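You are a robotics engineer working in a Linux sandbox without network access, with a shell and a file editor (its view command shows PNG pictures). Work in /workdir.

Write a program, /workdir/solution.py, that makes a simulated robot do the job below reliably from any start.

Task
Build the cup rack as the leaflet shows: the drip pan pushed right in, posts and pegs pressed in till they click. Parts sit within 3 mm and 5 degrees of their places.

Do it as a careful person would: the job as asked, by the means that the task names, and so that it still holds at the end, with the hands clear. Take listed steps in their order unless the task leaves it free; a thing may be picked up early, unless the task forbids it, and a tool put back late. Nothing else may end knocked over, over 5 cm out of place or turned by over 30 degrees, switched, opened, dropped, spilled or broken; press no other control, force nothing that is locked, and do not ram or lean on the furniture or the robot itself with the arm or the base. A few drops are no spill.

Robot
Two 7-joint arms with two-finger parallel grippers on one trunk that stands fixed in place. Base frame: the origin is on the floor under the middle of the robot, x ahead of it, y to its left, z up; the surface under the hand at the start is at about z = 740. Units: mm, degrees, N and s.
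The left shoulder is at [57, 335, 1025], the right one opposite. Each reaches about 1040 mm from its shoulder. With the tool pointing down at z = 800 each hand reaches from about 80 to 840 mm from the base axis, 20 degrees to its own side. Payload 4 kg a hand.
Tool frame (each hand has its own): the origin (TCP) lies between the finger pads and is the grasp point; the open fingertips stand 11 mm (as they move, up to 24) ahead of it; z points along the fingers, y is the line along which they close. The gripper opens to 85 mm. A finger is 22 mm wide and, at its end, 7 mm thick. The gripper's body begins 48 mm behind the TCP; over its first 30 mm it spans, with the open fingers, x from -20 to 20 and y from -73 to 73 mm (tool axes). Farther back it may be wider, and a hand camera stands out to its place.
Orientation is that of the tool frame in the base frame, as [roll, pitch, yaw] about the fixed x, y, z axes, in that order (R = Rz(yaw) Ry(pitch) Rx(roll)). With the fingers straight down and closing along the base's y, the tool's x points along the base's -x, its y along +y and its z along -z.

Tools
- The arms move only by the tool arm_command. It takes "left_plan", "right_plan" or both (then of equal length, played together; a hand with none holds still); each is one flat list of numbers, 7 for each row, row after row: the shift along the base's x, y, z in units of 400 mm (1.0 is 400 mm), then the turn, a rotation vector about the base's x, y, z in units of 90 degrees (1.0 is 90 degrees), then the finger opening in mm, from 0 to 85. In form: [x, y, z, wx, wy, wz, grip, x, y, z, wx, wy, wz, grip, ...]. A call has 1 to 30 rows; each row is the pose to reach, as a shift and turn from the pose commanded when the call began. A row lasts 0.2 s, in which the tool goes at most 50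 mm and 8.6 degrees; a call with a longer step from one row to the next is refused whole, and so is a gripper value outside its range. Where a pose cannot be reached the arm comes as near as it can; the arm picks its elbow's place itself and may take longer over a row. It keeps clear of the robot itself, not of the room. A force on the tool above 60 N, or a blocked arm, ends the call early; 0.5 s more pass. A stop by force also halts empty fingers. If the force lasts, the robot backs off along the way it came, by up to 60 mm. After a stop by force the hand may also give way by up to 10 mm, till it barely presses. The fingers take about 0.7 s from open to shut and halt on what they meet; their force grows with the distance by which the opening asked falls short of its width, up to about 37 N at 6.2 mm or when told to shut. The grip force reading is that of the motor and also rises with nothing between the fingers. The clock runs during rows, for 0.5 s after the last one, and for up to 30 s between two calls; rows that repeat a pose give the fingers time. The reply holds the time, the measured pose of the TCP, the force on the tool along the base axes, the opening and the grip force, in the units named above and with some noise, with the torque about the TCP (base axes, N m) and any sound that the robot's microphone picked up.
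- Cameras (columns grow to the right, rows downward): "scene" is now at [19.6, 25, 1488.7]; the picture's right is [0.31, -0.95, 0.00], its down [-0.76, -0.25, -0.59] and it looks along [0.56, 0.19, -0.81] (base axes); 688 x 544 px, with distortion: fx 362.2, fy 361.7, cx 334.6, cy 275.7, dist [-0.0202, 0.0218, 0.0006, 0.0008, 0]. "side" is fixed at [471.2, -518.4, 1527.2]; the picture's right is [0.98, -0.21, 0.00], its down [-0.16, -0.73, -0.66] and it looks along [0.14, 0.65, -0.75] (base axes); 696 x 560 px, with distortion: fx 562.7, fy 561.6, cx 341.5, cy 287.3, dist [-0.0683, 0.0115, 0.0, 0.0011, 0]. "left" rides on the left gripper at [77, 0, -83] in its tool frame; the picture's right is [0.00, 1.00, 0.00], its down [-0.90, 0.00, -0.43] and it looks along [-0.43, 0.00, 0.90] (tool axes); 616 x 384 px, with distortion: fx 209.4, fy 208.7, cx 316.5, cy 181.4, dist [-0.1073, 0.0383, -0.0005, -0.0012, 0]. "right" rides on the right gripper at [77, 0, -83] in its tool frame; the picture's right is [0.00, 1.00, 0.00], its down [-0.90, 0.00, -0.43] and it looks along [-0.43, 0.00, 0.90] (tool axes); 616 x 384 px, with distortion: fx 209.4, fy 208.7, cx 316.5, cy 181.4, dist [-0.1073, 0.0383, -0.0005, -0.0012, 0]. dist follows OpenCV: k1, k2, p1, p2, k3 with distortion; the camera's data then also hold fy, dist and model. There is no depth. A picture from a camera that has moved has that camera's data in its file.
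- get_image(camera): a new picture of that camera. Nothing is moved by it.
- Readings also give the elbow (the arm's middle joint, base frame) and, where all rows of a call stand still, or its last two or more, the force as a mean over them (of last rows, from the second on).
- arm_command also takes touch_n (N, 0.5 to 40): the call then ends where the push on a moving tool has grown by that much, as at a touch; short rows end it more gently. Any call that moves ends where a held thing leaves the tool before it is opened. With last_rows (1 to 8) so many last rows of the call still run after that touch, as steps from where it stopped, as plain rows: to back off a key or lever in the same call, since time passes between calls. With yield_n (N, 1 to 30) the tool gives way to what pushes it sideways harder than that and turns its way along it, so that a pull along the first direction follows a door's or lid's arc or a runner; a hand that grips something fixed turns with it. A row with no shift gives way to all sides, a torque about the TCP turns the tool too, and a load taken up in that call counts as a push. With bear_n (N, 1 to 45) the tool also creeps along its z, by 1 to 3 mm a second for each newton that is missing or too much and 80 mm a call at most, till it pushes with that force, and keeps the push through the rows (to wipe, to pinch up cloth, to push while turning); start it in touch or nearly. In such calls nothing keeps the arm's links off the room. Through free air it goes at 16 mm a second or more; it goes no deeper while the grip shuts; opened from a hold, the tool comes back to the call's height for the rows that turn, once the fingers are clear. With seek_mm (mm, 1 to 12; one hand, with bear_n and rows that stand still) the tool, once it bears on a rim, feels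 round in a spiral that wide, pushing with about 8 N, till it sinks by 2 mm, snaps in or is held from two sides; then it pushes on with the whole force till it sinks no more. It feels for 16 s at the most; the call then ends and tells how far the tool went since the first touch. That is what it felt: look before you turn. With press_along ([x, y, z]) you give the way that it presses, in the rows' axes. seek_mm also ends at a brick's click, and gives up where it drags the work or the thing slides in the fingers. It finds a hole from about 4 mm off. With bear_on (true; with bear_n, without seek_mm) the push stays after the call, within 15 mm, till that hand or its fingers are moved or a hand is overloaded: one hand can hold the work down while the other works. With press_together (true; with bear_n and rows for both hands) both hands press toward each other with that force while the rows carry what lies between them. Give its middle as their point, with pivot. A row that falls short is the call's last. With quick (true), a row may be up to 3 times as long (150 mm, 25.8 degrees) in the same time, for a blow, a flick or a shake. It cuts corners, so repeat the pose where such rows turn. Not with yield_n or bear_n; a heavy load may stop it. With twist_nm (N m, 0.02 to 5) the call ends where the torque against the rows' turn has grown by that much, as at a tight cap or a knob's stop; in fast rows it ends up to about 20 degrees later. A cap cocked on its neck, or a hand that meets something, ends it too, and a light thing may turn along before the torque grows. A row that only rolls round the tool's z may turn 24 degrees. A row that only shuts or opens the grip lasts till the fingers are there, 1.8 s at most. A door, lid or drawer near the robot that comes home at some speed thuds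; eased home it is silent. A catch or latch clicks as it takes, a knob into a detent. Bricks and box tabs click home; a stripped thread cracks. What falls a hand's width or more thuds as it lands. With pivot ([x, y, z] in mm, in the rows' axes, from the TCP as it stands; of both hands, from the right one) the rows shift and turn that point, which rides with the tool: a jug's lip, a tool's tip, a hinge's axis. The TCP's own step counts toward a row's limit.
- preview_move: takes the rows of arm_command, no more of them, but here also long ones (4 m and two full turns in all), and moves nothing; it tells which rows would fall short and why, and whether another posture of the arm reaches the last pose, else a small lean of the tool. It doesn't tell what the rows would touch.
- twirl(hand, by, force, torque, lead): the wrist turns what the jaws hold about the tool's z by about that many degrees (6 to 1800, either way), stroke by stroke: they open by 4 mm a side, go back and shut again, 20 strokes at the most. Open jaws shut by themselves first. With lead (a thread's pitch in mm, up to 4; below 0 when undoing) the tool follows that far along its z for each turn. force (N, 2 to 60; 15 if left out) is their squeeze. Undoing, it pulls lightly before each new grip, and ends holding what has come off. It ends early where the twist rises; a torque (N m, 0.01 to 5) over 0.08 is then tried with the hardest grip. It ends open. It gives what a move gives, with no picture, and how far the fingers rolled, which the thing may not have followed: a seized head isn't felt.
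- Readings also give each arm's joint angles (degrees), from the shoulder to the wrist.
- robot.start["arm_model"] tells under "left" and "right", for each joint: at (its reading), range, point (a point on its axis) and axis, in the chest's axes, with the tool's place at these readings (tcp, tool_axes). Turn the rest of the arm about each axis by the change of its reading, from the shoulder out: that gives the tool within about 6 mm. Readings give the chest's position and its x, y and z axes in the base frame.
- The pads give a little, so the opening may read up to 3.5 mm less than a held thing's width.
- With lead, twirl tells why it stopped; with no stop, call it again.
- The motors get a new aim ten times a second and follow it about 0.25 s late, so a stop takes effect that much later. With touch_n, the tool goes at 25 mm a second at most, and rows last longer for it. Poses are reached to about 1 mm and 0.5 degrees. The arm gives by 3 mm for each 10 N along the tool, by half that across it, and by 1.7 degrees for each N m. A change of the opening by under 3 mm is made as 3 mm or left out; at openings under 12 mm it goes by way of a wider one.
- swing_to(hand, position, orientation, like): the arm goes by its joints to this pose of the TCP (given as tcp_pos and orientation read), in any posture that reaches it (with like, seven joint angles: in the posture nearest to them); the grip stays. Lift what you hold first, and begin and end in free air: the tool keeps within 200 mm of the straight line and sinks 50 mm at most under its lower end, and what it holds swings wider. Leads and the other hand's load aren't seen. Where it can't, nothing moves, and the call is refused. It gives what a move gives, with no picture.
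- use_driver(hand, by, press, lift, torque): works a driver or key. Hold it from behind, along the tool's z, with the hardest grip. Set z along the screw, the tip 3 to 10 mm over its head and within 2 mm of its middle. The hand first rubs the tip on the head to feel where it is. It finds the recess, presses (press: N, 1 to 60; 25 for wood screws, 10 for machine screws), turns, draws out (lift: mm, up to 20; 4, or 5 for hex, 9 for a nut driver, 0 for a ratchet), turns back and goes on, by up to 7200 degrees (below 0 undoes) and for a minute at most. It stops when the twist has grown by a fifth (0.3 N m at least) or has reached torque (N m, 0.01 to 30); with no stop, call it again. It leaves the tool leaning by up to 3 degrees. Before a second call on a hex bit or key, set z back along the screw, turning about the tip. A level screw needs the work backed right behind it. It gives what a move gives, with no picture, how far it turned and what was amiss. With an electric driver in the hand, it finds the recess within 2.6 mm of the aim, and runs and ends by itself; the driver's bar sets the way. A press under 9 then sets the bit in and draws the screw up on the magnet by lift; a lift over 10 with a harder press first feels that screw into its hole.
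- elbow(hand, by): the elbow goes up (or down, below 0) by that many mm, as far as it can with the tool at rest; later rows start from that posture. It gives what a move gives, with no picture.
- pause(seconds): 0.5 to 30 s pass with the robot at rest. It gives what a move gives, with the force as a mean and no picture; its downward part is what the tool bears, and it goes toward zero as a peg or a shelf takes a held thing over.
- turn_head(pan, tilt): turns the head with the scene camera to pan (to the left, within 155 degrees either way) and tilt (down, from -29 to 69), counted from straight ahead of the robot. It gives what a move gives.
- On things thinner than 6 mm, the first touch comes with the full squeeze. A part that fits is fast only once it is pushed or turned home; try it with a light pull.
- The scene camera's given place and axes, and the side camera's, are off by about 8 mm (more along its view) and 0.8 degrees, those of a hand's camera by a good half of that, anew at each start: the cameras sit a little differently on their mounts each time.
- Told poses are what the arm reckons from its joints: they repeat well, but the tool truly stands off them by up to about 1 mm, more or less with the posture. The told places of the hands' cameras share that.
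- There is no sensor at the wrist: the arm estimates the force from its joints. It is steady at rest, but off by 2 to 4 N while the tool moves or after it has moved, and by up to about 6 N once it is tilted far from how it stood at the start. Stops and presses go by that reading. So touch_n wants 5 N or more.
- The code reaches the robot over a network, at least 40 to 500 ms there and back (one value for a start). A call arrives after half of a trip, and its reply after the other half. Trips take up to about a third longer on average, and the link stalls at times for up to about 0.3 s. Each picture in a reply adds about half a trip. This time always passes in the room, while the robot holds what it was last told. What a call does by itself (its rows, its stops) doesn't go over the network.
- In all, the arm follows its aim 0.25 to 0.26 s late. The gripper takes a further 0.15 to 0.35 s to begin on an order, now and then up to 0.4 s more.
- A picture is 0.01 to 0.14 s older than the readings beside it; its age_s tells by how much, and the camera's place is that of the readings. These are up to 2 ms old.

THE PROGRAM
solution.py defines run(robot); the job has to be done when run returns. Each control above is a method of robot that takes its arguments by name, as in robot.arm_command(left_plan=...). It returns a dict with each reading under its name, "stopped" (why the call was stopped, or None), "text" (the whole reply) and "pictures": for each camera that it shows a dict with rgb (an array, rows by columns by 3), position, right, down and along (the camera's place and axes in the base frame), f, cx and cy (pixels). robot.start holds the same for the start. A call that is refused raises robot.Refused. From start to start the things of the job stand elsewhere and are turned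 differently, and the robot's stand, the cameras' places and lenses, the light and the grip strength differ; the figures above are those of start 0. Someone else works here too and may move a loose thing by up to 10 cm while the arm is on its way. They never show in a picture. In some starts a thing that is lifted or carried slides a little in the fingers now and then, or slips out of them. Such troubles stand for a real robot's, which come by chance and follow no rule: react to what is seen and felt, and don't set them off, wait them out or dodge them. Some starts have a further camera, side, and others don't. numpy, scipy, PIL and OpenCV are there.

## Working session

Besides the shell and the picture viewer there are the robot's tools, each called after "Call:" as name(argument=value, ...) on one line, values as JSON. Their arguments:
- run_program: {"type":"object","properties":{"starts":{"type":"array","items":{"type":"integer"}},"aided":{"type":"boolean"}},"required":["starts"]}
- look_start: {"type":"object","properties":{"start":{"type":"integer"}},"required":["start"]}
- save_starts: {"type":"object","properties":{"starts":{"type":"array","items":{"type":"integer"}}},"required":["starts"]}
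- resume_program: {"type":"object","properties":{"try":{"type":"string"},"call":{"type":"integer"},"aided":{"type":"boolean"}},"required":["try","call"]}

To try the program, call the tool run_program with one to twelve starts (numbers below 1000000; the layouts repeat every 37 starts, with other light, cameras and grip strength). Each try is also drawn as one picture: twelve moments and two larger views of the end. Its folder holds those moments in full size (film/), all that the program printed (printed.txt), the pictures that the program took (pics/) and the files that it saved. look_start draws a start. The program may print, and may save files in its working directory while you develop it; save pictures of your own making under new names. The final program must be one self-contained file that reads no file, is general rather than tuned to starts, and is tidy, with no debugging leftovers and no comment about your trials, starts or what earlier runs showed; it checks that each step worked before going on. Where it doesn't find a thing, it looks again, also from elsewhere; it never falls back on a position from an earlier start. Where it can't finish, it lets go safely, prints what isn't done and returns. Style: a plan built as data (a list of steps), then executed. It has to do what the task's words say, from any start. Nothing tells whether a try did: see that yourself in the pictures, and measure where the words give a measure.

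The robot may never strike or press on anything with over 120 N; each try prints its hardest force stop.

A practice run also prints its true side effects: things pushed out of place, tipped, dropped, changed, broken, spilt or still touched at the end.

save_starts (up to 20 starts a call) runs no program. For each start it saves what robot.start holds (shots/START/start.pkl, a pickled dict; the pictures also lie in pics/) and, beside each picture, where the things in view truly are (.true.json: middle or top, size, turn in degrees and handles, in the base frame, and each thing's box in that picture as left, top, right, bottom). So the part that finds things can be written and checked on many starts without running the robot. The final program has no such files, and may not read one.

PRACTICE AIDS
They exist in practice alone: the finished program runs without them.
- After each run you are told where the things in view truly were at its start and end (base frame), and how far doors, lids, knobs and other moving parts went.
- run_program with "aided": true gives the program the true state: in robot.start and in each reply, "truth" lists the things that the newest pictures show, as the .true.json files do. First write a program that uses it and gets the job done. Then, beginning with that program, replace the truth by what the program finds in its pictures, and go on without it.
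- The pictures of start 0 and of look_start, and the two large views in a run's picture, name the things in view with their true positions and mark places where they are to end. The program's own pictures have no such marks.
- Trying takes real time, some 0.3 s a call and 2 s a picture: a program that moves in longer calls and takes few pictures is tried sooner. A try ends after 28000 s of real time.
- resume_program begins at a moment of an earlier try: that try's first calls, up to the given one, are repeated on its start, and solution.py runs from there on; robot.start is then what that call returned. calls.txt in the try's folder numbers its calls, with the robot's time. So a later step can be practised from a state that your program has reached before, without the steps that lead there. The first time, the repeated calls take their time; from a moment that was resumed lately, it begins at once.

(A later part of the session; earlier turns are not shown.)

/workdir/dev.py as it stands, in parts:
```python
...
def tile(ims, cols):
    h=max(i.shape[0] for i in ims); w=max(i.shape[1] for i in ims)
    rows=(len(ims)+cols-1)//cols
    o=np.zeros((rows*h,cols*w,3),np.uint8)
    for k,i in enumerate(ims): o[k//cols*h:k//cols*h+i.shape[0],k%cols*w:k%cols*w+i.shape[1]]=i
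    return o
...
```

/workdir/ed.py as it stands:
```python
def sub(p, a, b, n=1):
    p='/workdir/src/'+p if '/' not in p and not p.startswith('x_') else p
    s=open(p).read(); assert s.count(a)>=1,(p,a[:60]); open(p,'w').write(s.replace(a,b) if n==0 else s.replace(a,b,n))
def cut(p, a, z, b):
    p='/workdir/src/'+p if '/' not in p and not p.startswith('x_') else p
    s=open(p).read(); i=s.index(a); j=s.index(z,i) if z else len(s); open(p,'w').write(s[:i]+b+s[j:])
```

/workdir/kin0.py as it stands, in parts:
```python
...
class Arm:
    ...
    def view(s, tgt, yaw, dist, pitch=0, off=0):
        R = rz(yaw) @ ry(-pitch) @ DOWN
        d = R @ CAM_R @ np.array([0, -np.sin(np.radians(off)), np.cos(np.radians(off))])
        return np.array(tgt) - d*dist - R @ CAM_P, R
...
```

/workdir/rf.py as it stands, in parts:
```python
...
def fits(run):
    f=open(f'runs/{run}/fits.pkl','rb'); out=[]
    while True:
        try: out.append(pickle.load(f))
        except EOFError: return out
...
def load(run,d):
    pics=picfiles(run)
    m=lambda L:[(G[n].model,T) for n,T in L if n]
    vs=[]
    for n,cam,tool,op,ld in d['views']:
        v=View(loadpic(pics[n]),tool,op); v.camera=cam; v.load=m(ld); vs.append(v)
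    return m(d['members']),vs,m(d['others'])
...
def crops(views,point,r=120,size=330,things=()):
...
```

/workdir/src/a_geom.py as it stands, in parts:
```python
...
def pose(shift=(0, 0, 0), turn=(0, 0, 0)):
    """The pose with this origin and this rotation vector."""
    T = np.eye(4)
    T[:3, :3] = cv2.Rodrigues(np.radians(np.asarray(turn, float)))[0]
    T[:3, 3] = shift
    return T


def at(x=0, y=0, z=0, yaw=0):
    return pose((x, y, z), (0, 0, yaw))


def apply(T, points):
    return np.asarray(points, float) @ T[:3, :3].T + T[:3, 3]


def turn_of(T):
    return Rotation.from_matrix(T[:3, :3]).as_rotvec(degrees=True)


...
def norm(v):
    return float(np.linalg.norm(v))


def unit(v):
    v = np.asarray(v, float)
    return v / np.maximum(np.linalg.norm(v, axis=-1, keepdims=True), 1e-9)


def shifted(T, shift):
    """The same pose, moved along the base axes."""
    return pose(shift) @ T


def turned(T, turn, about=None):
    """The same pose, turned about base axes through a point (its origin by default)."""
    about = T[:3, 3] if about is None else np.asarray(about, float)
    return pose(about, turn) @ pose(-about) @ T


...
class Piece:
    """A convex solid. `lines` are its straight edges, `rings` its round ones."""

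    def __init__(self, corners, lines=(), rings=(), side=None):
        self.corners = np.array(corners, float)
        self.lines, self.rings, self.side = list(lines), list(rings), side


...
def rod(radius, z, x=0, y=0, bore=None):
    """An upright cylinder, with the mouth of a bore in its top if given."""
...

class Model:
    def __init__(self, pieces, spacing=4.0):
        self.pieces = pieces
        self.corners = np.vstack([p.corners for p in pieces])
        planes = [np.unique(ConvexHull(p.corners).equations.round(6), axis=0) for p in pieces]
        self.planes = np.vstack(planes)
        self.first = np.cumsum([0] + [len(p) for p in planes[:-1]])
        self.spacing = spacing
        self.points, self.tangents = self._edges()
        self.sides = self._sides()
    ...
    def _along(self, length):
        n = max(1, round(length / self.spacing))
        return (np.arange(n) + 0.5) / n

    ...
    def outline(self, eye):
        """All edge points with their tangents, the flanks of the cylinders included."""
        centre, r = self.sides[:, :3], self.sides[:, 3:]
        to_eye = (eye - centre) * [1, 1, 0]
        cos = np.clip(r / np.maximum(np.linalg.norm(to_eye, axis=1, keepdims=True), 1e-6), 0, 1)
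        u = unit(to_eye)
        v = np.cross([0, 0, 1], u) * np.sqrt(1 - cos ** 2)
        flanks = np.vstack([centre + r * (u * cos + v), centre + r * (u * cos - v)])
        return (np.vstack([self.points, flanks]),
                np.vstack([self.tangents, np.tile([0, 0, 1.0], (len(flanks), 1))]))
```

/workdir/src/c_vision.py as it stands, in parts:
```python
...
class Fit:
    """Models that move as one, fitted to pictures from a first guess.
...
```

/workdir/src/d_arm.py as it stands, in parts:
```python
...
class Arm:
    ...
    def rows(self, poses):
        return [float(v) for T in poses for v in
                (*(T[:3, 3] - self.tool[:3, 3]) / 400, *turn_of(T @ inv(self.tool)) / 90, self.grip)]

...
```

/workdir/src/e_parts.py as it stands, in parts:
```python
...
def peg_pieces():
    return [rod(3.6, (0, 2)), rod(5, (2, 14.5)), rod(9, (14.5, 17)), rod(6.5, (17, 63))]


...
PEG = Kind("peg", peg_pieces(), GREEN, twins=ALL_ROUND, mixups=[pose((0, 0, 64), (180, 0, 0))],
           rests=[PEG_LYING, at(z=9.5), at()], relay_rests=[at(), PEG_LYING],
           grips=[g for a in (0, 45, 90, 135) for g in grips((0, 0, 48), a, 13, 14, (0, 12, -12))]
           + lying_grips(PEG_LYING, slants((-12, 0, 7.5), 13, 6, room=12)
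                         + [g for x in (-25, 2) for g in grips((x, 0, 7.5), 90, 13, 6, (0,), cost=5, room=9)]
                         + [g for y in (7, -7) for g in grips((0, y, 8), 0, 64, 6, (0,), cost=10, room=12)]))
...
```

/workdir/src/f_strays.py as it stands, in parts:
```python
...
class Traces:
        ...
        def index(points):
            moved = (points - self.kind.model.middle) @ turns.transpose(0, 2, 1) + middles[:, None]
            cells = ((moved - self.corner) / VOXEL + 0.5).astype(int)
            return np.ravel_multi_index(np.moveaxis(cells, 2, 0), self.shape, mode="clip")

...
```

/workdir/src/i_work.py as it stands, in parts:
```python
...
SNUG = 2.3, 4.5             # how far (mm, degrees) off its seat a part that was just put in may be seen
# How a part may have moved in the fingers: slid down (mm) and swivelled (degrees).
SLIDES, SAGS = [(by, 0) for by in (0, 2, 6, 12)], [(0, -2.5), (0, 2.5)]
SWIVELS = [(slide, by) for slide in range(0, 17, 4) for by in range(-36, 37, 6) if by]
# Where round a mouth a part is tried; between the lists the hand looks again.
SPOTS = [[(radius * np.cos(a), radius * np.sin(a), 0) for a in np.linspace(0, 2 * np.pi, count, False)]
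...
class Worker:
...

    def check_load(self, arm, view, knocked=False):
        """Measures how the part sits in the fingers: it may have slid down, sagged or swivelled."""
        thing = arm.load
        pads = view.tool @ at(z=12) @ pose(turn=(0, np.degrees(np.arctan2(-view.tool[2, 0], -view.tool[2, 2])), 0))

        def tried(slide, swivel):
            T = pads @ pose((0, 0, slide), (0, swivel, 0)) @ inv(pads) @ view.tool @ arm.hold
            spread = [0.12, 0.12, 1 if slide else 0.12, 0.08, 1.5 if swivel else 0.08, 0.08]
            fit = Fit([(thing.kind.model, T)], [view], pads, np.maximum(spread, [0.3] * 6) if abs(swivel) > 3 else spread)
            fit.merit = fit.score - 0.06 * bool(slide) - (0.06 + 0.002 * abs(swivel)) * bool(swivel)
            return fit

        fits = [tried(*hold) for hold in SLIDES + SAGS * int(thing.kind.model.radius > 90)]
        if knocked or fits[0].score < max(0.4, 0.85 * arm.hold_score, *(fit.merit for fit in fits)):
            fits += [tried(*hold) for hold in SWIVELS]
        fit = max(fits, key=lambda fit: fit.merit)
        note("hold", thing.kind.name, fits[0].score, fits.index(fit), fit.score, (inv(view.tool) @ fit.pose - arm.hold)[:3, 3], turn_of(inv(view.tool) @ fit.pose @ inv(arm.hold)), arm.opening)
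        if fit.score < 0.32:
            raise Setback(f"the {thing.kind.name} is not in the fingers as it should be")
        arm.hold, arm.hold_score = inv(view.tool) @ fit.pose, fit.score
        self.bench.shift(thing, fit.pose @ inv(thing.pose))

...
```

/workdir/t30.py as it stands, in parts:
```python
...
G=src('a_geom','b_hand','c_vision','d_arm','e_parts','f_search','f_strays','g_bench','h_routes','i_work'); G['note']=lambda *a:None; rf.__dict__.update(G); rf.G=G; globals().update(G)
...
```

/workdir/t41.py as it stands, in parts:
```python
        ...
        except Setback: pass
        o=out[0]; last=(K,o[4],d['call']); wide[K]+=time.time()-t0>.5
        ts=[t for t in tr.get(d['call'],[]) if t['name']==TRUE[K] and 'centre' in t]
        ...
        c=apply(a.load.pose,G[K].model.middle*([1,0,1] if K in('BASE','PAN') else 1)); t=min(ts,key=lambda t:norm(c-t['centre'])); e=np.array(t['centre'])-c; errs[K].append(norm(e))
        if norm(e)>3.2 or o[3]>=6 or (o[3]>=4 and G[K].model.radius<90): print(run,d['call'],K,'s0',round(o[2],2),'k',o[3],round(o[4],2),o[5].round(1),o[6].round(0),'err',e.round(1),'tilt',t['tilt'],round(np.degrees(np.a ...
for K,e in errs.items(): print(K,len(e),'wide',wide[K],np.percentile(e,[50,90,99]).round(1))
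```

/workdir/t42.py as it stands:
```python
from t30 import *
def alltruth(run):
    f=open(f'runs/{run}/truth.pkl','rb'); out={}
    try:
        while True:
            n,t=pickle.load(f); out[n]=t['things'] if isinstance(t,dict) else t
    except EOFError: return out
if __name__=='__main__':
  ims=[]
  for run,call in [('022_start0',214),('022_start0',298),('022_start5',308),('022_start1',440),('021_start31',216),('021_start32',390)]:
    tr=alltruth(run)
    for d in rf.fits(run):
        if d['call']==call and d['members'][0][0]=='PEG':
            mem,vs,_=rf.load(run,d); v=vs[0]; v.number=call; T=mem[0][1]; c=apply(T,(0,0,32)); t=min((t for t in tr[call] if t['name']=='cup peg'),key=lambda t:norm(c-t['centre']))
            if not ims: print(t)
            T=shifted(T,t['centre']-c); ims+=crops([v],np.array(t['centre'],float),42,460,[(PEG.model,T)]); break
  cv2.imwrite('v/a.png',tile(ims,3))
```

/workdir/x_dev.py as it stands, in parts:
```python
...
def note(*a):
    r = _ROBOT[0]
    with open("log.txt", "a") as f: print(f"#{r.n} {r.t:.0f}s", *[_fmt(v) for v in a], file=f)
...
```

```bash
cd /workdir && cat > /tmp/e3.py <<'EOF'
import sys; sys.path.insert(0,'/workdir')
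from ed import *
sub('a_geom.py','''    """A convex solid. `lines` are its straight edges, `rings` its round ones."""

    def __init__(self, corners, lines=(), rings=(), side=None):
        self.corners = np.array(corners, float)
        self.lines, self.rings, self.side = list(lines), list(rings), side
''','''    """A convex solid. `lines` are its straight edges, `rings` its round ones, `side` and `ball` its curved faces."""

    def __init__(self, corners, lines=(), rings=(), side=None, ball=None):
        self.corners = np.array(corners, float)
        self.lines, self.rings, self.side, self.ball = list(lines), list(rings), side, ball
''')
sub('a_geom.py','''class Model:
''','''def domed_rod(radius, z):
    """An upright cylinder that ends in a half ball."""
    centre = z[1] - radius
    body = rod(radius, (z[0], centre))
    cap = [rod(radius * np.cos(a), [centre + radius * np.sin(a)] * 2).corners[:16:2] for a in (0.5, 1.0, 1.45)]
    return Piece(np.vstack([body.corners, *cap]), rings=body.rings[:1], side=body.side, ball=((0, 0, centre), radius))


class Model:
''')
cut('a_geom.py','''        return (np.vstack([self.points, flanks]),''',None,'''        points, tangents = [self.points, flanks], [self.tangents, np.tile([0, 0, 1.0], (len(flanks), 1))]
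        for centre, r in (piece.ball for piece in self.pieces if piece.ball):
            sight, a = unit(eye - centre), 2 * np.pi * self._along(4 * np.pi * r)[:, None]
            u = unit(np.cross(sight, [0.31, 0.52, 0.79]))
            spokes = u * np.cos(a) + np.cross(sight, u) * np.sin(a)
            points.append(centre + r * unit(spokes + sight * r / norm(eye - centre)))
            tangents.append(np.cross(sight, spokes))
        return np.vstack(points), np.vstack(tangents)
''')
sub('a_geom.py','"""All edge points with their tangents, the flanks of the cylinders included."""','"""All edge points with their tangents, the horizons of the curved faces included."""')
sub('e_parts.py','rod(6.5, (17, 63))]','domed_rod(6.5, (17, 64))]')
EOF
python3 /tmp/e3.py; cat > t43.py <<'EOF'
from t42 import *
ims=[]
for run in ['022_start0','021_start31','022_start5']:
    tr=alltruth(run); seen=set(); n=0
    for d in rf.fits(run):
        if d['members'][0][0]=='PEG' and d['call'] not in seen and d['spread'][0]==5 and d['score']>.55:
            seen.add(d['call']); n+=1
            if n%2: continue
            mem,vs,oth=rf.load(run,d); v=vs[0]; v.number=d['call']; T=d['motion']@mem[0][1]; f=Fit([(PEG.model,T)],vs,pose(T[:3,3]),[3,3,.03,.01,.01,3]); c=apply(f.pose,(0,0,32))
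            t=min((t for t in tr[d['call']] if t['name']=='cup peg'),key=lambda t:norm(c-t['centre'])); print(round(d['score'],2),round(f.score,2),(t['centre']-c).round(1),round(float((t['centre']-c)@f.pose[:3,2]),1))
            ims+=crops([v],c,40,330,[(PEG.model,f.pose)])
cv2.imwrite('v/a.png',tile(ims[:12],4))
EOF
python3 t43.py
```

```text
0.67 0.7 [ 0.4 -0.9  0. ] 0.0
0.76 0.81 [ 2.2  1.3 -0.2] -2.5
0.74 0.74 [0.5 1.2 0. ] 0.0
0.7 0.71 [-0.3 -1.2  0. ] 0.0
0.71 0.76 [ 0.1 -2.3  0. ] 0.0
0.68 0.81 [ 0.5 -1.4 -0.2] -1.3
0.76 0.76 [1.7 0.5 0. ] 0.0
0.75 0.77 [1.3 0.5 0. ] 0.0
0.72 0.72 [ 1.9 -2.2 -0. ] -0.0
0.75 0.79 [-0.8  0.9 -0.2] 1.2
0.67 0.67 [-0.2  0.6  0. ] 0.0
0.77 0.74 [-0.5 -0.9 -0. ] -0.0
```

View /workdir/v/a.png

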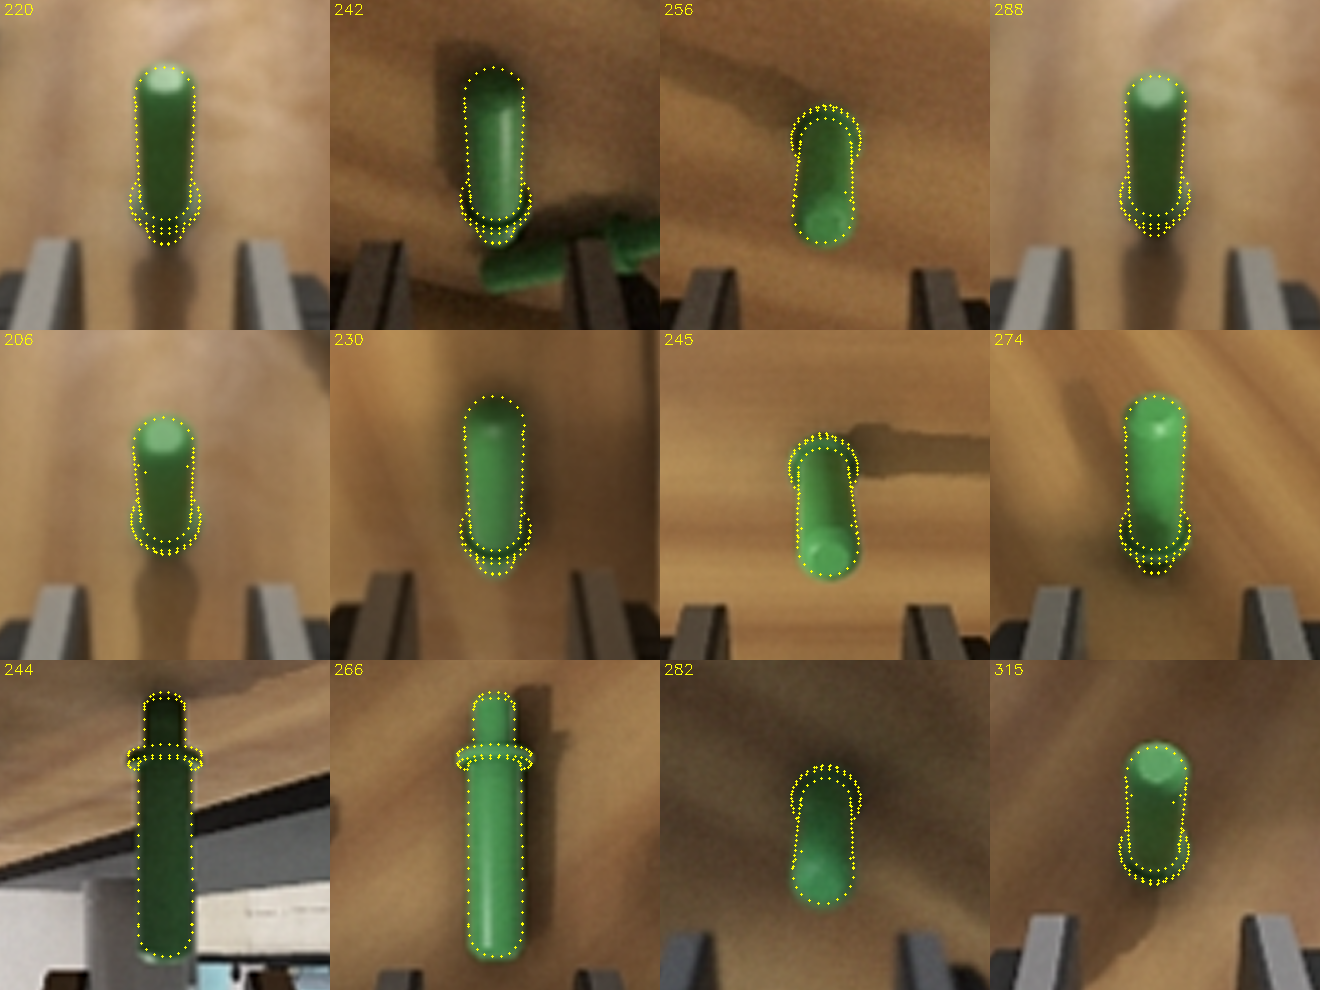

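```bash
cd /workdir && cat > t44.py <<'EOF'
from t42 import *
data=[]
for run in ['022_start'+c for c in '0356789']+['021_start3'+c for c in '1235']:
    tr=alltruth(run); seen=set()
    for d in rf.fits(run):
        hand=list(d['spread'])==[.12,.12,.12,.08,.08,.08]
        if d['members'][0][0]=='PEG' and d['call'] not in seen and (hand or d['spread'][0]==5 and d['score']>.55):
            seen.add(d['call']); mem,vs,oth=rf.load(run,d); T=d['motion']@mem[0][1]; c=apply(T,(0,0,32))
            t=min((t for t in tr[d['call']] if t['name']=='cup peg'),key=lambda t:norm(c-t['centre']))
            if abs(t['tilt']-np.degrees(np.arccos(np.clip(T[2,2],-1,1))))>2 or norm(c-t['centre'])>5: continue
            if not hand and t['tilt']<45: continue
            sight=unit(vs[0].eye-c)@T[:3,2]
            data.append((('H' if hand else 'T')+('top' if sight>.5 else 'tip' if sight<-.5 else 'side'),shifted(T,(t['centre']-c)@T[:3,2]*T[:3,2]),vs,oth,hand))
import collections as C
print(C.Counter(d[0] for d in data))
def test(pieces):
    m=Model(pieces); r=C.defaultdict(list)
    for k,T,vs,oth,hand in data:
        f=Fit([(m,T)],vs,T@at(z=32),[.5,.5,2,.3,.3,.01] if hand else [.6,.6,2,.3,.3,.01],(4,3,2,2),oth); r[k].append((f.score,f.change[2]))
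    return ' '.join(f'{k} {np.mean([a for a,b in v]):.2f} {np.median([b for a,b in v]):+.1f}/{np.std([b for a,b in v]):.1f}' for k,v in sorted(r.items()))
def peg(zc=61,rt=4.3,H=64,z1=14.5,z2=17,c=2,tip=3.6,a=5,R=9,dome=0,rings=True):
    body=domed_rod(6.5,(z2,dome)) if dome else rod(6.5,(z2,zc))
    if not rings: body.rings=body.rings[:1]
    return [rod(tip,(0,c)),rod(a,(c,z1)),rod(R,(z1,z2)),body]+([rod(rt,(zc,H))] if rt else [])
for kw in eval(sys.argv[1]): print(kw,test(peg(**kw)),flush=True)
EOF
python3 t44.py "[dict(zc=63,rt=0),dict(dome=64,rt=0),dict(dome=65.5,rt=0),{},dict(zc=60,rt=4),dict(zc=60,rt=4.6),dict(dome=64.5,zc=62,rt=4.2),dict(zc=60.5,z1=14,z2=16.5),dict(zc=60.5,z1=13.5,z2=16),dict(zc=60.5,z1=14,z2=16)]"
```

```text
Counter({'Htop': 134, 'Tside': 48, 'Hside': 41, 'Htip': 16, 'Ttop': 15, 'Ttip': 2})
{'zc': 63, 'rt': 0} Hside 0.69 -0.0/0.9 Htip 0.65 +0.5/0.6 Htop 0.63 -1.5/0.8 Tside 0.73 -0.4/0.7 Ttip 0.66 +0.6/0.1 Ttop 0.79 -1.9/0.7
{'dome': 64, 'rt': 0} Hside 0.68 +0.1/0.9 Htip 0.62 +0.2/0.6 Htop 0.62 +1.3/0.9 Tside 0.74 -0.1/0.6 Ttip 0.66 +0.4/0.2 Ttop 0.81 +0.4/0.7
{'dome': 65.5, 'rt': 0} Hside 0.70 -0.2/0.8 Htip 0.65 +0.3/0.6 Htop 0.65 +0.0/0.7 Tside 0.76 -0.3/0.6 Ttip 0.68 +0.5/0.2 Ttop 0.82 -0.5/0.7
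{} Hside 0.68 +0.1/0.9 Htip 0.66 +0.3/0.6 Htop 0.61 +0.2/0.8 Tside 0.71 -0.2/0.7 Ttip 0.68 +0.5/0.2 Ttop 0.75 -0.5/0.7
{'zc': 60, 'rt': 4} Hside 0.67 -0.1/0.9 Htip 0.63 +0.2/0.5 Htop 0.60 +0.4/0.8 Tside 0.68 -0.1/0.7 Ttip 0.67 +0.4/0.2 Ttop 0.72 +0.2/0.8
{'zc': 60, 'rt': 4.6} Hside 0.67 +0.1/0.8 Htip 0.64 +0.2/0.5 Htop 0.58 -0.0/0.8 Tside 0.67 -0.1/0.7 Ttip 0.68 +0.5/0.2 Ttop 0.73 +0.0/0.7
{'dome': 64.5, 'zc': 62, 'rt': 4.2} Hside 0.70 +0.1/0.9 Htip 0.64 +0.1/0.5 Htop 0.63 +0.4/0.8 Tside 0.74 -0.2/0.6 Ttip 0.67 +0.4/0.1 Ttop 0.78 +0.3/0.7
{'zc': 60.5, 'z1': 14, 'z2': 16.5} Hside 0.66 +0.3/0.9 Htip 0.66 +0.5/0.6 Htop 0.60 +0.3/0.8 Tside 0.69 +0.2/0.6 Ttip 0.68 +0.6/0.2 Ttop 0.74 -0.3/0.7
{'zc': 60.5, 'z1': 13.5, 'z2': 16} Hside 0.64 +0.4/0.8 Htip 0.64 +0.7/0.6 Htop 0.59 +0.2/0.8 Tside 0.69 +0.5/0.6 Ttip 0.68 +0.7/0.2 Ttop 0.74 -0.3/0.7
{'zc': 60.5, 'z1': 14, 'z2': 16} Hside 0.64 +0.2/0.9 Htip 0.64 +0.5/0.6 Htop 0.60 +0.2/0.8 Tside 0.68 +0.3/0.8 Ttip 0.68 +0.6/0.2 Ttop 0.75 -0.3/0.7
```

```bash
cd /workdir && cat > /tmp/e4.py <<'EOF'
import sys; sys.path.insert(0,'/workdir')
from ed import *
sub('a_geom.py','"""An upright cylinder that ends in a half ball."""\n    centre = z[1] - radius','"""An upright cylinder with a rounded head."""\n    centre = z[1] - 0.8 * radius')
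sub('a_geom.py','for a in (0.5, 1.0, 1.45)]','for a in (0.45, 0.93)]')
EOF
python3 /tmp/e4.py; cat > t45.py <<'EOF'
from t42 import *
run,call=sys.argv[1],int(sys.argv[2]); tr=alltruth(run)
d=[d for d in rf.fits(run) if d['call']==call and list(d['spread'])==[.12,.12,.12,.08,.08,.08]][0]; K=G[d['members'][0][0]]
mem,vs,_=rf.load(run,d); v=vs[0]; v.number=call; T0=mem[0][1]; pads=d['frame']; c0=apply(T0,K.model.middle)
t=min((t for t in tr[call] if K.name.split()[-1] in t['name'] and 'centre' in t),key=lambda t:norm(c0-t['centre'])); print(t)
res=[]
for slide in range(0,21,4):
  for rx in (-4,0,4):
    for sw in range(-12,13,6):
        T=pads@pose((0,0,slide),(rx,sw,0))@inv(pads)@T0; f=Fit([(K.model,T)],vs,pads,[.5,.3,1.5,1,1.5,.5]); res.append((f.score,slide,rx,sw,f))
res.sort(key=lambda e:-e[0]); ims=[]
for s,slide,rx,sw,f in res[:6]:
    D=inv(pads)@f.pose@inv(T0)@pads; print(round(s,2),slide,rx,sw,D[:3,3].round(1),turn_of(D).round(1),'err',(t['centre']-f.middle).round(1)); ims+=crops([v],f.middle,K.model.radius*1.5,440,[(K.model,f.pose)])
cv2.imwrite('v/a.png',tile(ims[:3],3))
EOF
python3 t45.py 022_start10 145; python3 t45.py 021_start29 46;  python3 t45.py 021_start31 323
```

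```text
{'name': 'chopstick holder', 'centre': [531.0, 165.0, 825.0], 'size': [54.0, 86.0, 80.0], 'yaw': -30.0, 'tilt': 5, 'foot_top_z': [783.0, 868.0]}
0.56 0 0 -6 [-1.4  0.1  0.1] [ 0.7 -7.1  0.8] err [  4.4  -2.9 -11.6]
0.53 4 -4 -6 [-1.3  0.  -0.4] [-0.7 -7.2 -0.1] err [  4.7  -3.8 -13. ]
0.52 0 4 -6 [-1.6  0.   0.3] [ 2.1 -6.8  1.2] err [  4.3  -1.9 -10.3]
0.48 0 -4 -6 [-0.1  0.2 -3.1] [-0.3 -7.9 -0.2] err [  5.4  -4.3 -15.4]
0.47 0 -4 -12 [-0.2  0.2 -2.9] [-0.4 -8.1 -0.1] err [  5.2  -4.2 -15.4]
0.47 4 0 -6 [-1.3  0.   3.4] [ 0.5 -9.3  0.7] err [ 3.4 -2.4 -8.5]
{'name': 'drip pan', 'centre': [410.0, -201.0, 763.0], 'size': [173.0, 138.0, 30.0], 'yaw': 151.0, 'tilt': 4, 'foot_top_z': [741.0, 786.0]}
0.7 4 4 0 [-0.1  0.8  3.3] [ 4.1 -0.8 -0.8] err [ 0.5 -0.3  0.6]
0.63 0 4 0 [-0.4  0.9  1.7] [ 4.5  0.4 -0.7] err [ 0.4 -0.5 -0.4]
0.62 16 0 0 [ 0.7 -0.7 11.7] [ 1.1 -1.  -0.4] err [-0.1  0.4  4.5]
0.61 0 4 6 [-1.6  0.7 -2.8] [ 4.7  5.9 -0.4] err [-0.2 -1.  -4.4]
0.59 12 4 6 [-0.4  0.1 12.2] [ 4.   7.4 -0.3] err [0.1 0.3 9.5]
0.59 20 0 6 [ 0.2 -1.  17.1] [ 0.9  7.2 -0.2] err [-0.3  0.6  9.9]
{'name': 'carrying bar', 'centre': [482.0, 212.0, 980.0], 'size': [23.0, 139.0, 34.0], 'yaw': -139.0, 'tilt': 0, 'foot_top_z': [963.0, 998.0]}
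0.62 0 4 6 [-0.2  1.  -4.6] [1.6 6.2 0.4] err [0.2 0.5 6.2]
0.59 0 4 -6 [ 0.6  1.  -5.3] [ 2.7 -3.5  0.1] err [ 1.8 -2.   5.6]
0.59 0 0 6 [-0.2  0.7 -5.1] [-1.2  6.4  0.3] err [0.8 1.2 5.7]
0.58 0 0 0 [ 0.3  0.7 -5.7] [-1.1  2.8  0.3] err [1.4 0.4 5.2]
0.58 0 -4 6 [ 0.9  0.5 -3.8] [-4.1  7.9  0.6] err [0.4 3.1 6.9]
0.58 0 4 12 [-0.6  1.  -3.4] [1.9 8.1 0.5] err [-0.1  0.7  7.4]
```

```bash
cd /workdir && cat > t46.py <<'EOF'
from t42 import *
ims=[]
for run,call in zip(sys.argv[1::2],map(int,sys.argv[2::2])):
    tr=alltruth(run)
    d=[d for d in rf.fits(run) if d['call']==call and list(d['spread'])==[.12,.12,.12,.08,.08,.08]][0]; K=G[d['members'][0][0]]
    mem,vs,_=rf.load(run,d); v=vs[0]; v.number=call; T0=mem[0][1]; pads=d['frame']; c0=apply(T0,K.model.middle)
    t=min((t for t in tr[call] if K.name.split()[-1] in t['name'] and 'centre' in t),key=lambda t:norm(c0-t['centre'])); res=[]
    for rx in range(-6,7,3):
      for ry in range(-6,7,3):
        T=turned(shifted(T0,t['centre']-c0),(rx,ry,0),t['centre']); f=Fit([(K.model,T)],vs,pose(t['centre']),[1,1,1,1.5,1.5,1]); res.append(f)
    f=max(res,key=lambda f:f.score); D=inv(pads)@f.pose@inv(T0)@pads; print(round(f.score,2),D[:3,3].round(1),turn_of(D).round(1),'err',(t['centre']-f.middle).round(1),t['tilt'])
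    ims+=crops([v],f.middle,K.model.radius*1.5,460,[(K.model,f.pose)])+crops([v],f.middle,K.model.radius*1.5,460,[(K.model,T0)])
cv2.imwrite('v/a.png',tile(ims,2))
EOF
python3 t46.py 022_start10 145 021_start31 323
```

```text
0.7 [-7.8  0.2 11.5] [ 0.5 -5.   0.2] err [-0.1 -0.7 -0.2] 5
0.71 [  1.1   1.1 -11. ] [0.1 0.4 0.2] err [ 1.4  0.3 -0. ] 0
```

View /workdir/v/a.png

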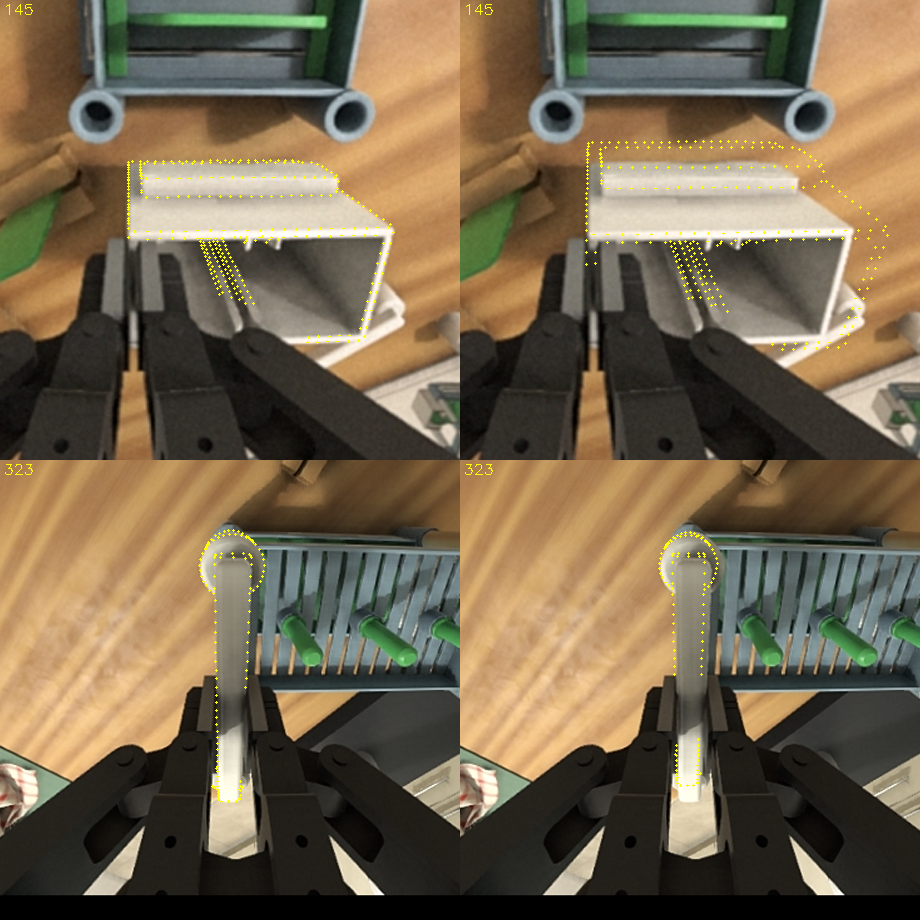

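```bash
cd /workdir && cat > /tmp/e5.py <<'EOF'
import sys; sys.path.insert(0,'/workdir')
from ed import *
cut('i_work.py','# How a part may have moved in the fingers','# Where round a mouth','''# How a part may have moved between the pads: slid sideways and down (mm), and swivelled (degrees).
SLIDES = [(0, down, 0) for down in (0, 3, 7, 12)]
SLIPS = [*itertools.product((-10, -5, 0, 5, 10), (0, 5, 10, 15), (-6, 0, 6)),
         *itertools.product([0], (0, 6, 12), [*range(-36, -6, 6), *range(12, 37, 6)])]
''')
cut('i_work.py','    def check_load(','        note("hold"','''    def check_load(self, arm, view, knocked=False):
        """Measures how the part sits in the fingers. It is taken to have moved only if that fits clearly better."""
        thing, held = arm.load, view.tool @ arm.hold
        pads = view.tool @ at(z=12) @ pose(turn=(0, np.degrees(np.arctan2(-view.tool[2, 0], -view.tool[2, 2])), 0))

        def tried(aside, down, swivel, spread):
            T = pads @ pose((aside, 0, down), (0, swivel, 0)) @ inv(pads) @ held
            fit = Fit([(thing.kind.model, T)], [view], pads, spread)
            moved = inv(pads) @ fit.pose @ inv(held) @ pads
            x, _, z = moved[:3, 3]
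            oddness = 0.8 * abs(x) + max(0.3 * z, -1.5 * z) + 0.4 * norm(turn_of(moved))
            fit.merit = fit.score - (0.25 + 0.3 * np.sqrt(oddness)) / np.sqrt(fit.edges) * bool(spread is not AS_GRIPPED)
            return fit

        fits = [tried(0, 0, 0, AS_GRIPPED)] + [tried(*slide, SLIPPED) for slide in SLIDES]
        if knocked or fits[0].score < max(0.45, 0.85 * arm.hold_score, *(fit.merit - 0.05 for fit in fits)):
            fits += [tried(*slip, SLIPPED) for slip in SLIPS]
        fit = max(fits, key=lambda fit: fit.merit)
''')
sub('i_work.py','# Where round a mouth','AS_GRIPPED, SLIPPED = [0.12, 0.12, 0.12, 0.08, 0.08, 0.08], [0.6, 0.3, 0.8, 0.5, 0.8, 0.3]     # the spreads of such guesses\n# Where round a mouth')
sub('i_work.py','fits[0].score, fits.index(fit), fit.score,','fits[0].score, fits.index(fit), fit.score,')
EOF
python3 /tmp/e5.py; sed -i 's/if norm(e)>3.2 or o\[3\]>=6 or (o\[3\]>=4 and G\[K\].model.radius<90):/if norm(e)>3.5 and K!="DIVIDER" or norm(o[5])>5 or norm(o[6])>4:/; s/time.time()-t0>.5/time.time()-t0>.7/' t41.py
(timeout 560 python3 t41.py $(cd runs; ls -d 022_start{10,0,1,2,3,5,6,7,8,9}) > o1.txt 2>&1 &) ; timeout 560 python3 t41.py $(cd runs; ls -d 021_*) > o2.txt 2>&1; sleep 15; cat o1.txt o2.txt | cut -c1-150
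```

```text
022_start0 283 PEG s0 0.29 k 45 0.69 [-1.8 -0.2  7.4] [0. 1. 0.] err [ 0.2 -3.5  5.6] tilt 4 1
022_start1 141 HOLDER s0 0.46 k 2 0.77 [ 1.5 -0.4  4.9] [ 0. -1. -0.] err [ 0.3 -0.2 -0.6] tilt 1 1
022_start10 145 HOLDER s0 0.35 k 11 0.7 [-14.4   0.   11.9] [ 0. -5. -0.] err [-0.2 -0.7 -0.1] tilt 5 5
022_start10 147 HOLDER s0 0.57 k 25 0.73 [-3.3  0.3 11.6] [ 0.  2. -1.] err [-0.1 -0.8  0.4] tilt 2 2
022_start10 178 POST s0 0.48 k 22 0.65 [ 3.8 -0.3  4.4] [0. 4. 0.] err [1.3 0.9 5.3] tilt 1 5
022_start10 198 POST s0 0.46 k 21 0.64 [-2.   0.3  5.3] [-0.  1. -0.] err [-0.1 -2.1  5.2] tilt 0 1
022_start2 124 PAN s0 0.4 k 31 0.79 [2.9 0.2 4.1] [-0.  4.  0.] err [-0.6  0.4 -0.7] tilt 4 4
022_start2 209 DIVIDER s0 0.5 k 31 0.7 [ 9.3 -0.5  1.8] [1. 6. 0.] err [-0.3 -6.8 -1.3] tilt 0 6
022_start3 312 PEG s0 0.71 k 0 0.71 [-0.1  0.2 -0. ] [-0. -0.  0.] err [-2.5 -4.1  1.7] tilt 1 0
022_start5 308 PEG s0 0.59 k 1 0.73 [-0.2  0.3 -0.4] [-0. -1.  0.] err [-1.8 -3.8  0.2] tilt 93 94
022_start9 115 PAN s0 0.6 k 2 0.7 [-1.2  1.   1.5] [-0.  1. -0.] err [ 1.2 -3.   2.1] tilt 0 1
BASE 20 wide 0 [1.  1.5 1.6]
PAN 48 wide 7 [1.1 1.9 3.4]
COMB 36 wide 0 [0.9 1.8 3. ]
HOLDER 30 wide 3 [1.  1.4 1.8]
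DIVIDER 30 wide 0 [1.2 4.7 7.5]
POST 120 wide 2 [1.  1.6 5. ]
TIER 33 wide 0 [0.7 1.3 1.5]
PEG 182 wide 4 [1.1 2.3 4.4]
BAR 63 wide 2 [1.  1.5 2.4]
021_start22 141 POST s0 0.42 k 24 0.58 [-2.8  0.5  9.5] [ 0.  2. -0.] err [-0.9  1.5 10.1] tilt 0 3
021_start22 159 POST s0 0.41 k 22 0.57 [3.9 1.  4.8] [-0.  4. -0.] err [ 0.4 -0.   5.3] tilt 0 4
021_start22 287 PEG s0 0.53 k 1 0.64 [0.  0.5 0.1] [-0. -0.  0.] err [-0.5 -3.7  0.1] tilt 93 94
021_start23 48 PAN s0 0.67 k 1 0.77 [ 0.9 -0.2  2.1] [-1. -0. -0.] err [-3.   2.6  1.8] tilt 0 0
021_start23 50 PAN s0 0.79 k 0 0.79 [ 0.  -0.1  0.1] [-0. -0.  0.] err [3.3 2.5 1.8] tilt 1 1
021_start23 303 PEG s0 0.22 k 10 0.58 [-6.1 -0.1  4.1] [0. 5. 0.] err [-3.9 -0.6 14.2] tilt 0 5
021_start23 307 PEG s0 0.49 k 0 0.49 [-0.  0. -0.] [-0. -0. -0.] err [-2.  -1.2  7.9] tilt 23 0
021_start23 309 PEG s0 0.47 k 0 0.47 [-0. -0.  0.] [-0. -0. -0.] err [-1.8 -1.4  7.8] tilt 23 0
021_start23 364 PEG s0 0.5 k 31 0.68 [ 3.7 -0.4 -5. ] [ 0.  6. -0.] err [-0.8  0.5 -3.6] tilt 90 96
021_start23 446 PEG s0 0.67 k 2 0.77 [-1.6 -0.2  2.1] [0. 0. 0.] err [ 1.6 -2.7  2.2] tilt 93 93
021_start29 46 PAN s0 0.32 k 39 0.62 [-2.9 -1.1 14. ] [ 0. -1. -0.] err [-0.3  0.5  5.5] tilt 4 1
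021_start29 254 TIER s0 0.3 k 33 0.75 [-0.3 -0.2  6.7] [-0.  0. -0.] err [0.6 0.1 0.1] tilt 0 0
021_start29 272 PEG s0 0.29 k 59 0.51 [ 9.2 -0.2 14.4] [ 0. -6. -0.] err [0.6 0.5 5.7] tilt 73 87
021_start29 273 PEG s0 0.3 k 60 0.54 [10.6 -0.3 11. ] [ 0. -0. -0.] err [1.2 1.7 6.5] tilt 73 93
021_start31 112 POST s0 0.45 k 22 0.64 [5.4 0.9 6.1] [-0.  5. -0.] err [ 1.9 -0.1  6.7] tilt 0 4
021_start31 146 POST s0 0.44 k 22 0.62 [5.4 1.  6.2] [-0.  5. -0.] err [ 1.4 -0.4  6.7] tilt 0 5
021_start31 323 BAR s0 0.43 k 1 0.54 [ 1.1  1.  -0.1] [-1. -0.  0.] err [ 1.2  0.  10.9] tilt 0 1
021_start31 325 BAR s0 0.46 k 1 0.56 [ 1.2  0.7 -0.5] [-0. -0.  0.] err [ 0.8 -0.  11.3] tilt 0 0
021_start32 392 PEG s0 0.57 k 0 0.57 [0. 0. 0.] [-0. -0. -0.] err [-0.7 -0.2  3.7] tilt 0 0
021_start32 422 PEG s0 0.23 k 2 0.72 [0.8 0.1 1. ] [-0. -1. -0.] err [ 2.2 -3.3 -0. ] tilt 93 94
021_start33 89 COMB s0 0.31 k 70 0.79 [4.8 0.  0. ] [ 0. 12. -0.] err [ 1.   0.3 -1. ] tilt 13 13
021_start33 235 PEG s0 0.66 k 0 0.66 [0.1 0.1 0.1] [-0.  0.  0.] err [-1.4 -3.5 -0.4] tilt 93 93
021_start34 65 COMB s0 0.26 k 33 0.78 [ 1.4 -0.1  9. ] [ 0. -3. -0.] err [ 0.7 -0.2 -1.1] tilt 3 3
021_start34 85 HOLDER s0 0.51 k 39 0.77 [-0.8 -0.5 13. ] [ 0. -0. -1.] err [ 0.6 -0.5  0.1] tilt 0 0
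021_start36 124 COMB s0 0.23 k 4 0.73 [ 0.9 -0.1  8.4] [-0. -3. -0.] err [ 1.6 -0.6 -1.2] tilt 3 3
021_start36 162 DIVIDER s0 0.67 k 69 0.84 [-18.4  -0.4   2.9] [  0. -12.   0.] err [  1.  -11.   -0.6] tilt 2 10
BASE 20 wide 0 [1.  1.4 1.8]
PAN 38 wide 8 [1.3 3.1 5.2]
COMB 31 wide 4 [1.4 1.9 2.3]
HOLDER 30 wide 2 [1.  1.5 1.7]
DIVIDER 30 wide 0 [1.3 3.8 9.1]
POST 124 wide 4 [1.  2.  6.9]
TIER 30 wide 2 [1.  1.6 2. ]
PEG 178 wide 1 [1.3 3.  8.2]
BAR 65 wide 4 [ 0.9  1.5 11.1]
```

```bash
cd /workdir && cat > t47.py <<'EOF'
"""t47.py OUT RUN.. : all hold hypotheses against the truth"""
from t42 import *
TRUE={"BASE":"cup rack base","PAN":"drip pan","COMB":"saucer comb","HOLDER":"chopstick holder","DIVIDER":"divider","POST":"rack post","TIER":"upper tier","PEG":"cup peg","BAR":"carrying bar"}
out=[]
for run in sys.argv[2:]:
    seen=set(); tr=alltruth(run)
    for d in rf.fits(run):
        if list(d['spread'])!=[.12,.12,.12,.08,.08,.08] or d['call'] in seen: continue
        K=d['members'][0][0]; seen.add(d['call']); mem,vs,_=rf.load(run,d); held=mem[0][1]; pads=d['frame']; m=G[K].model
        ts=[t for t in tr.get(d['call'],[]) if t['name']==TRUE[K] and 'centre' in t]
        if not ts: continue
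        mid=m.middle*([1,0,1] if K in('BASE','PAN') else 1); t=min(ts,key=lambda t:norm(apply(held,mid)-t['centre'])); rows=[]
        def tried(x,z,a,spread):
            f=Fit([(m,pads@pose((x,0,z),(0,a,0))@inv(pads)@held)],vs,pads,spread); mv=inv(pads)@f.pose@inv(held)@pads
            rows.append([f.score,f.edges,*mv[:3,3],*turn_of(mv),norm(apply(f.pose,mid)-t['centre']),abs(t['tilt']-np.degrees(np.arccos(np.clip(f.pose[2,2],-1,1)))),x,z,a])
        tried(0,0,0,AS_GRIPPED); [tried(*s,SLIPPED) for s in SLIDES]
        if max(r[0] for r in rows[:2])<.64: [tried(*s,SLIPPED) for s in SLIPS]
        out.append((run,d['call'],K,np.array(rows)))
    pickle.dump(out,open(sys.argv[1],'wb'))
EOF
(timeout 570 python3 t47.py h1.pkl $(cd runs; ls -d 022_start{10,0,1,2,3,5,6,7,8,9}) > o1.txt 2>&1 &) ; timeout 570 python3 t47.py h2.pkl $(cd runs; ls -d 021_*) > o2.txt 2>&1; sleep 5; cat o1.txt o2.txt; python3 -c "
import pickle,numpy as np,collections
D=pickle.load(open('h1.pkl','rb'))+pickle.load(open('h2.pkl','rb')); print(len({d[0] for d in D}))
for K in sorted({d[2] for d in D}):
    R=[d[3] for d in D if d[2]==K]; print(K,len(R),sum(len(r)>6 for r in R),'edges',np.percentile([r[0,1] for r in R],[10,50,90]).round(),'s0',np.percentile([r[0,0] for r in R],[5,50]).round(2),'s1',np.percentile([r[1,0] for r in R],[5,50]).round(2),'err0/1',[np.mean([min(r[k,8],4) for r in R]).round(2) for k in (0,1)],'tilt',[np.mean([min(r[k,9],4) for r in R]).round(2) for k in (0,1)])
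"
```

```text
20
BAR 128 26 edges [115. 125. 139.] s0 [0.49 0.65] s1 [0.59 0.68] err0/1 [np.float64(1.13), np.float64(1.04)] tilt [np.float64(0.29), np.float64(0.39)]
BASE 40 1 edges [260. 354. 452.] s0 [0.67 0.73] s1 [0.68 0.76] err0/1 [np.float64(1.03), np.float64(1.02)] tilt [np.float64(0.34), np.float64(0.35)]
COMB 67 3 edges [479. 494. 538.] s0 [0.59 0.77] s1 [0.7  0.78] err0/1 [np.float64(1.3), np.float64(1.31)] tilt [np.float64(0.43), np.float64(0.37)]
DIVIDER 60 10 edges [30. 50. 75.] s0 [0.52 0.67] s1 [0.62 0.7 ] err0/1 [np.float64(1.58), np.float64(1.59)] tilt [np.float64(0.33), np.float64(0.34)]
HOLDER 60 12 edges [281. 369. 416.] s0 [0.56 0.69] s1 [0.57 0.72] err0/1 [np.float64(1.18), np.float64(1.29)] tilt [np.float64(0.34), np.float64(0.5)]
PAN 86 13 edges [165. 215. 288.] s0 [0.47 0.71] s1 [0.54 0.75] err0/1 [np.float64(1.42), np.float64(1.52)] tilt [np.float64(0.54), np.float64(0.53)]
PEG 360 127 edges [ 43.  58. 109.] s0 [0.43 0.57] s1 [0.56 0.66] err0/1 [np.float64(1.39), np.float64(1.34)] tilt [np.float64(0.41), np.float64(0.54)]
POST 244 132 edges [ 86. 119. 140.] s0 [0.48 0.61] s1 [0.53 0.64] err0/1 [np.float64(1.05), np.float64(1.07)] tilt [np.float64(0.32), np.float64(0.39)]
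TIER 63 2 edges [506. 739. 782.] s0 [0.68 0.77] s1 [0.68 0.78] err0/1 [np.float64(0.96), np.float64(0.97)] tilt [np.float64(0.26), np.float64(0.29)]
```

```bash
cd /workdir && cat > t48.py <<'EOF'
import pickle,numpy as np,itertools
D=pickle.load(open('h1.pkl','rb'))+pickle.load(open('h2.pkl','rb'))
def pick(r,a,b,p,e0):
    odd=.8*abs(r[:,2])+np.maximum(.3*r[:,4],-1.5*r[:,4])+.4*np.linalg.norm(r[:,5:8],axis=1)
    doubt=(a+b*np.sqrt(odd))*(e0/r[0,1])**p; doubt[0]=0
    return np.argmax(r[:,0]-doubt)
def loss(r,k): return np.maximum(0,r[k,8]-2)+.5*np.maximum(0,r[k,9]-1.5)
print('best possible',sum(min(loss(d[3],k) for k in range(len(d[3]))) for d in D).round(),'never',sum(loss(d[3],0) for d in D).round())
res=[]
for a,b,p in itertools.product((-.02,0,.02,.05),(.03,.045,.06,.08,.1,.12),(.3,.5,.75,1)):
    res.append((round(sum(loss(d[3],pick(d[3],a,b,p,100)) for d in D)),a,b,p))
res.sort(); print(res[:14]); _,a,b,p=res[0]
for run,call,K,r in D:
    k=pick(r,a,b,p,100)
    if loss(r,k)>2.5 or loss(r,0)>2.5: print(run,call,K,'k',k,r[[0,k],0].round(2),'err',r[[0,k],8].round(1),r[[0,k],9].round())
EOF
python3 t48.py
```

```text
best possible 85.0 never 286.0
[(194, 0.02, 0.06, 0.3), (195, 0, 0.06, 0.3), (196, -0.02, 0.08, 0.3), (196, 0, 0.08, 0.3), (196, 0.05, 0.045, 0.3), (197, -0.02, 0.08, 0.5), (197, -0.02, 0.1, 0.5), (198, -0.02, 0.06, 0.3), (198, -0.02, 0.1, 1), (198, -0.02, 0.12, 0.75), (198, 0, 0.06, 0.5), (198, 0, 0.08, 0.5), (198, 0, 0.1, 0.75), (198, 0.02, 0.06, 0.5)]
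022_start1 141 HOLDER k 2 [0.46 0.77] err [5.7 0.7] [1. 0.]
022_start1 158 DIVIDER k 0 [0.8 0.8] err [7.5 7.5] [1. 1.]
022_start1 160 DIVIDER k 0 [0.83 0.83] err [7.5 7.5] [1. 1.]
022_start10 145 HOLDER k 11 [0.35 0.7 ] err [16.6  0.8] [5. 0.]
022_start10 147 HOLDER k 25 [0.57 0.73] err [12.1  0.9] [2. 0.]
022_start2 124 PAN k 31 [0.4  0.79] err [6. 1.] [4. 0.]
022_start3 312 PEG k 0 [0.71 0.71] err [5.1 5.1] [1. 1.]
021_start23 50 PAN k 0 [0.79 0.79] err [4.5 4.5] [0. 0.]
021_start23 303 PEG k 7 [0.22 0.57] err [11.2 10.2] [0. 7.]
021_start23 307 PEG k 0 [0.49 0.49] err [8.3 8.3] [23. 23.]
021_start23 309 PEG k 0 [0.47 0.47] err [8.1 8.1] [23. 23.]
021_start29 46 PAN k 39 [0.32 0.62] err [8.8 5.5] [4. 3.]
021_start29 254 TIER k 33 [0.3  0.75] err [6.2 0.6] [0. 0.]
021_start29 272 PEG k 0 [0.29 0.29] err [9.9 9.9] [20. 20.]
021_start29 273 PEG k 60 [0.3  0.54] err [9.6 6.8] [20. 20.]
021_start31 323 BAR k 1 [0.43 0.54] err [11.2 10.9] [1. 1.]
021_start31 325 BAR k 1 [0.46 0.56] err [11.9 11.3] [1. 0.]
021_start33 89 COMB k 70 [0.31 0.79] err [1.  1.4] [13.  0.]
021_start34 49 PAN k 2 [0.47 0.77] err [4.  0.4] [3. 0.]
021_start34 65 COMB k 33 [0.26 0.78] err [10.2  1.4] [3. 0.]
021_start34 85 HOLDER k 39 [0.51 0.77] err [12.8  0.8] [0. 0.]
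021_start36 102 PAN k 2 [0.42 0.52] err [3.7 1.4] [4. 2.]
021_start36 124 COMB k 4 [0.23 0.73] err [9.6 2.1] [3. 0.]
```

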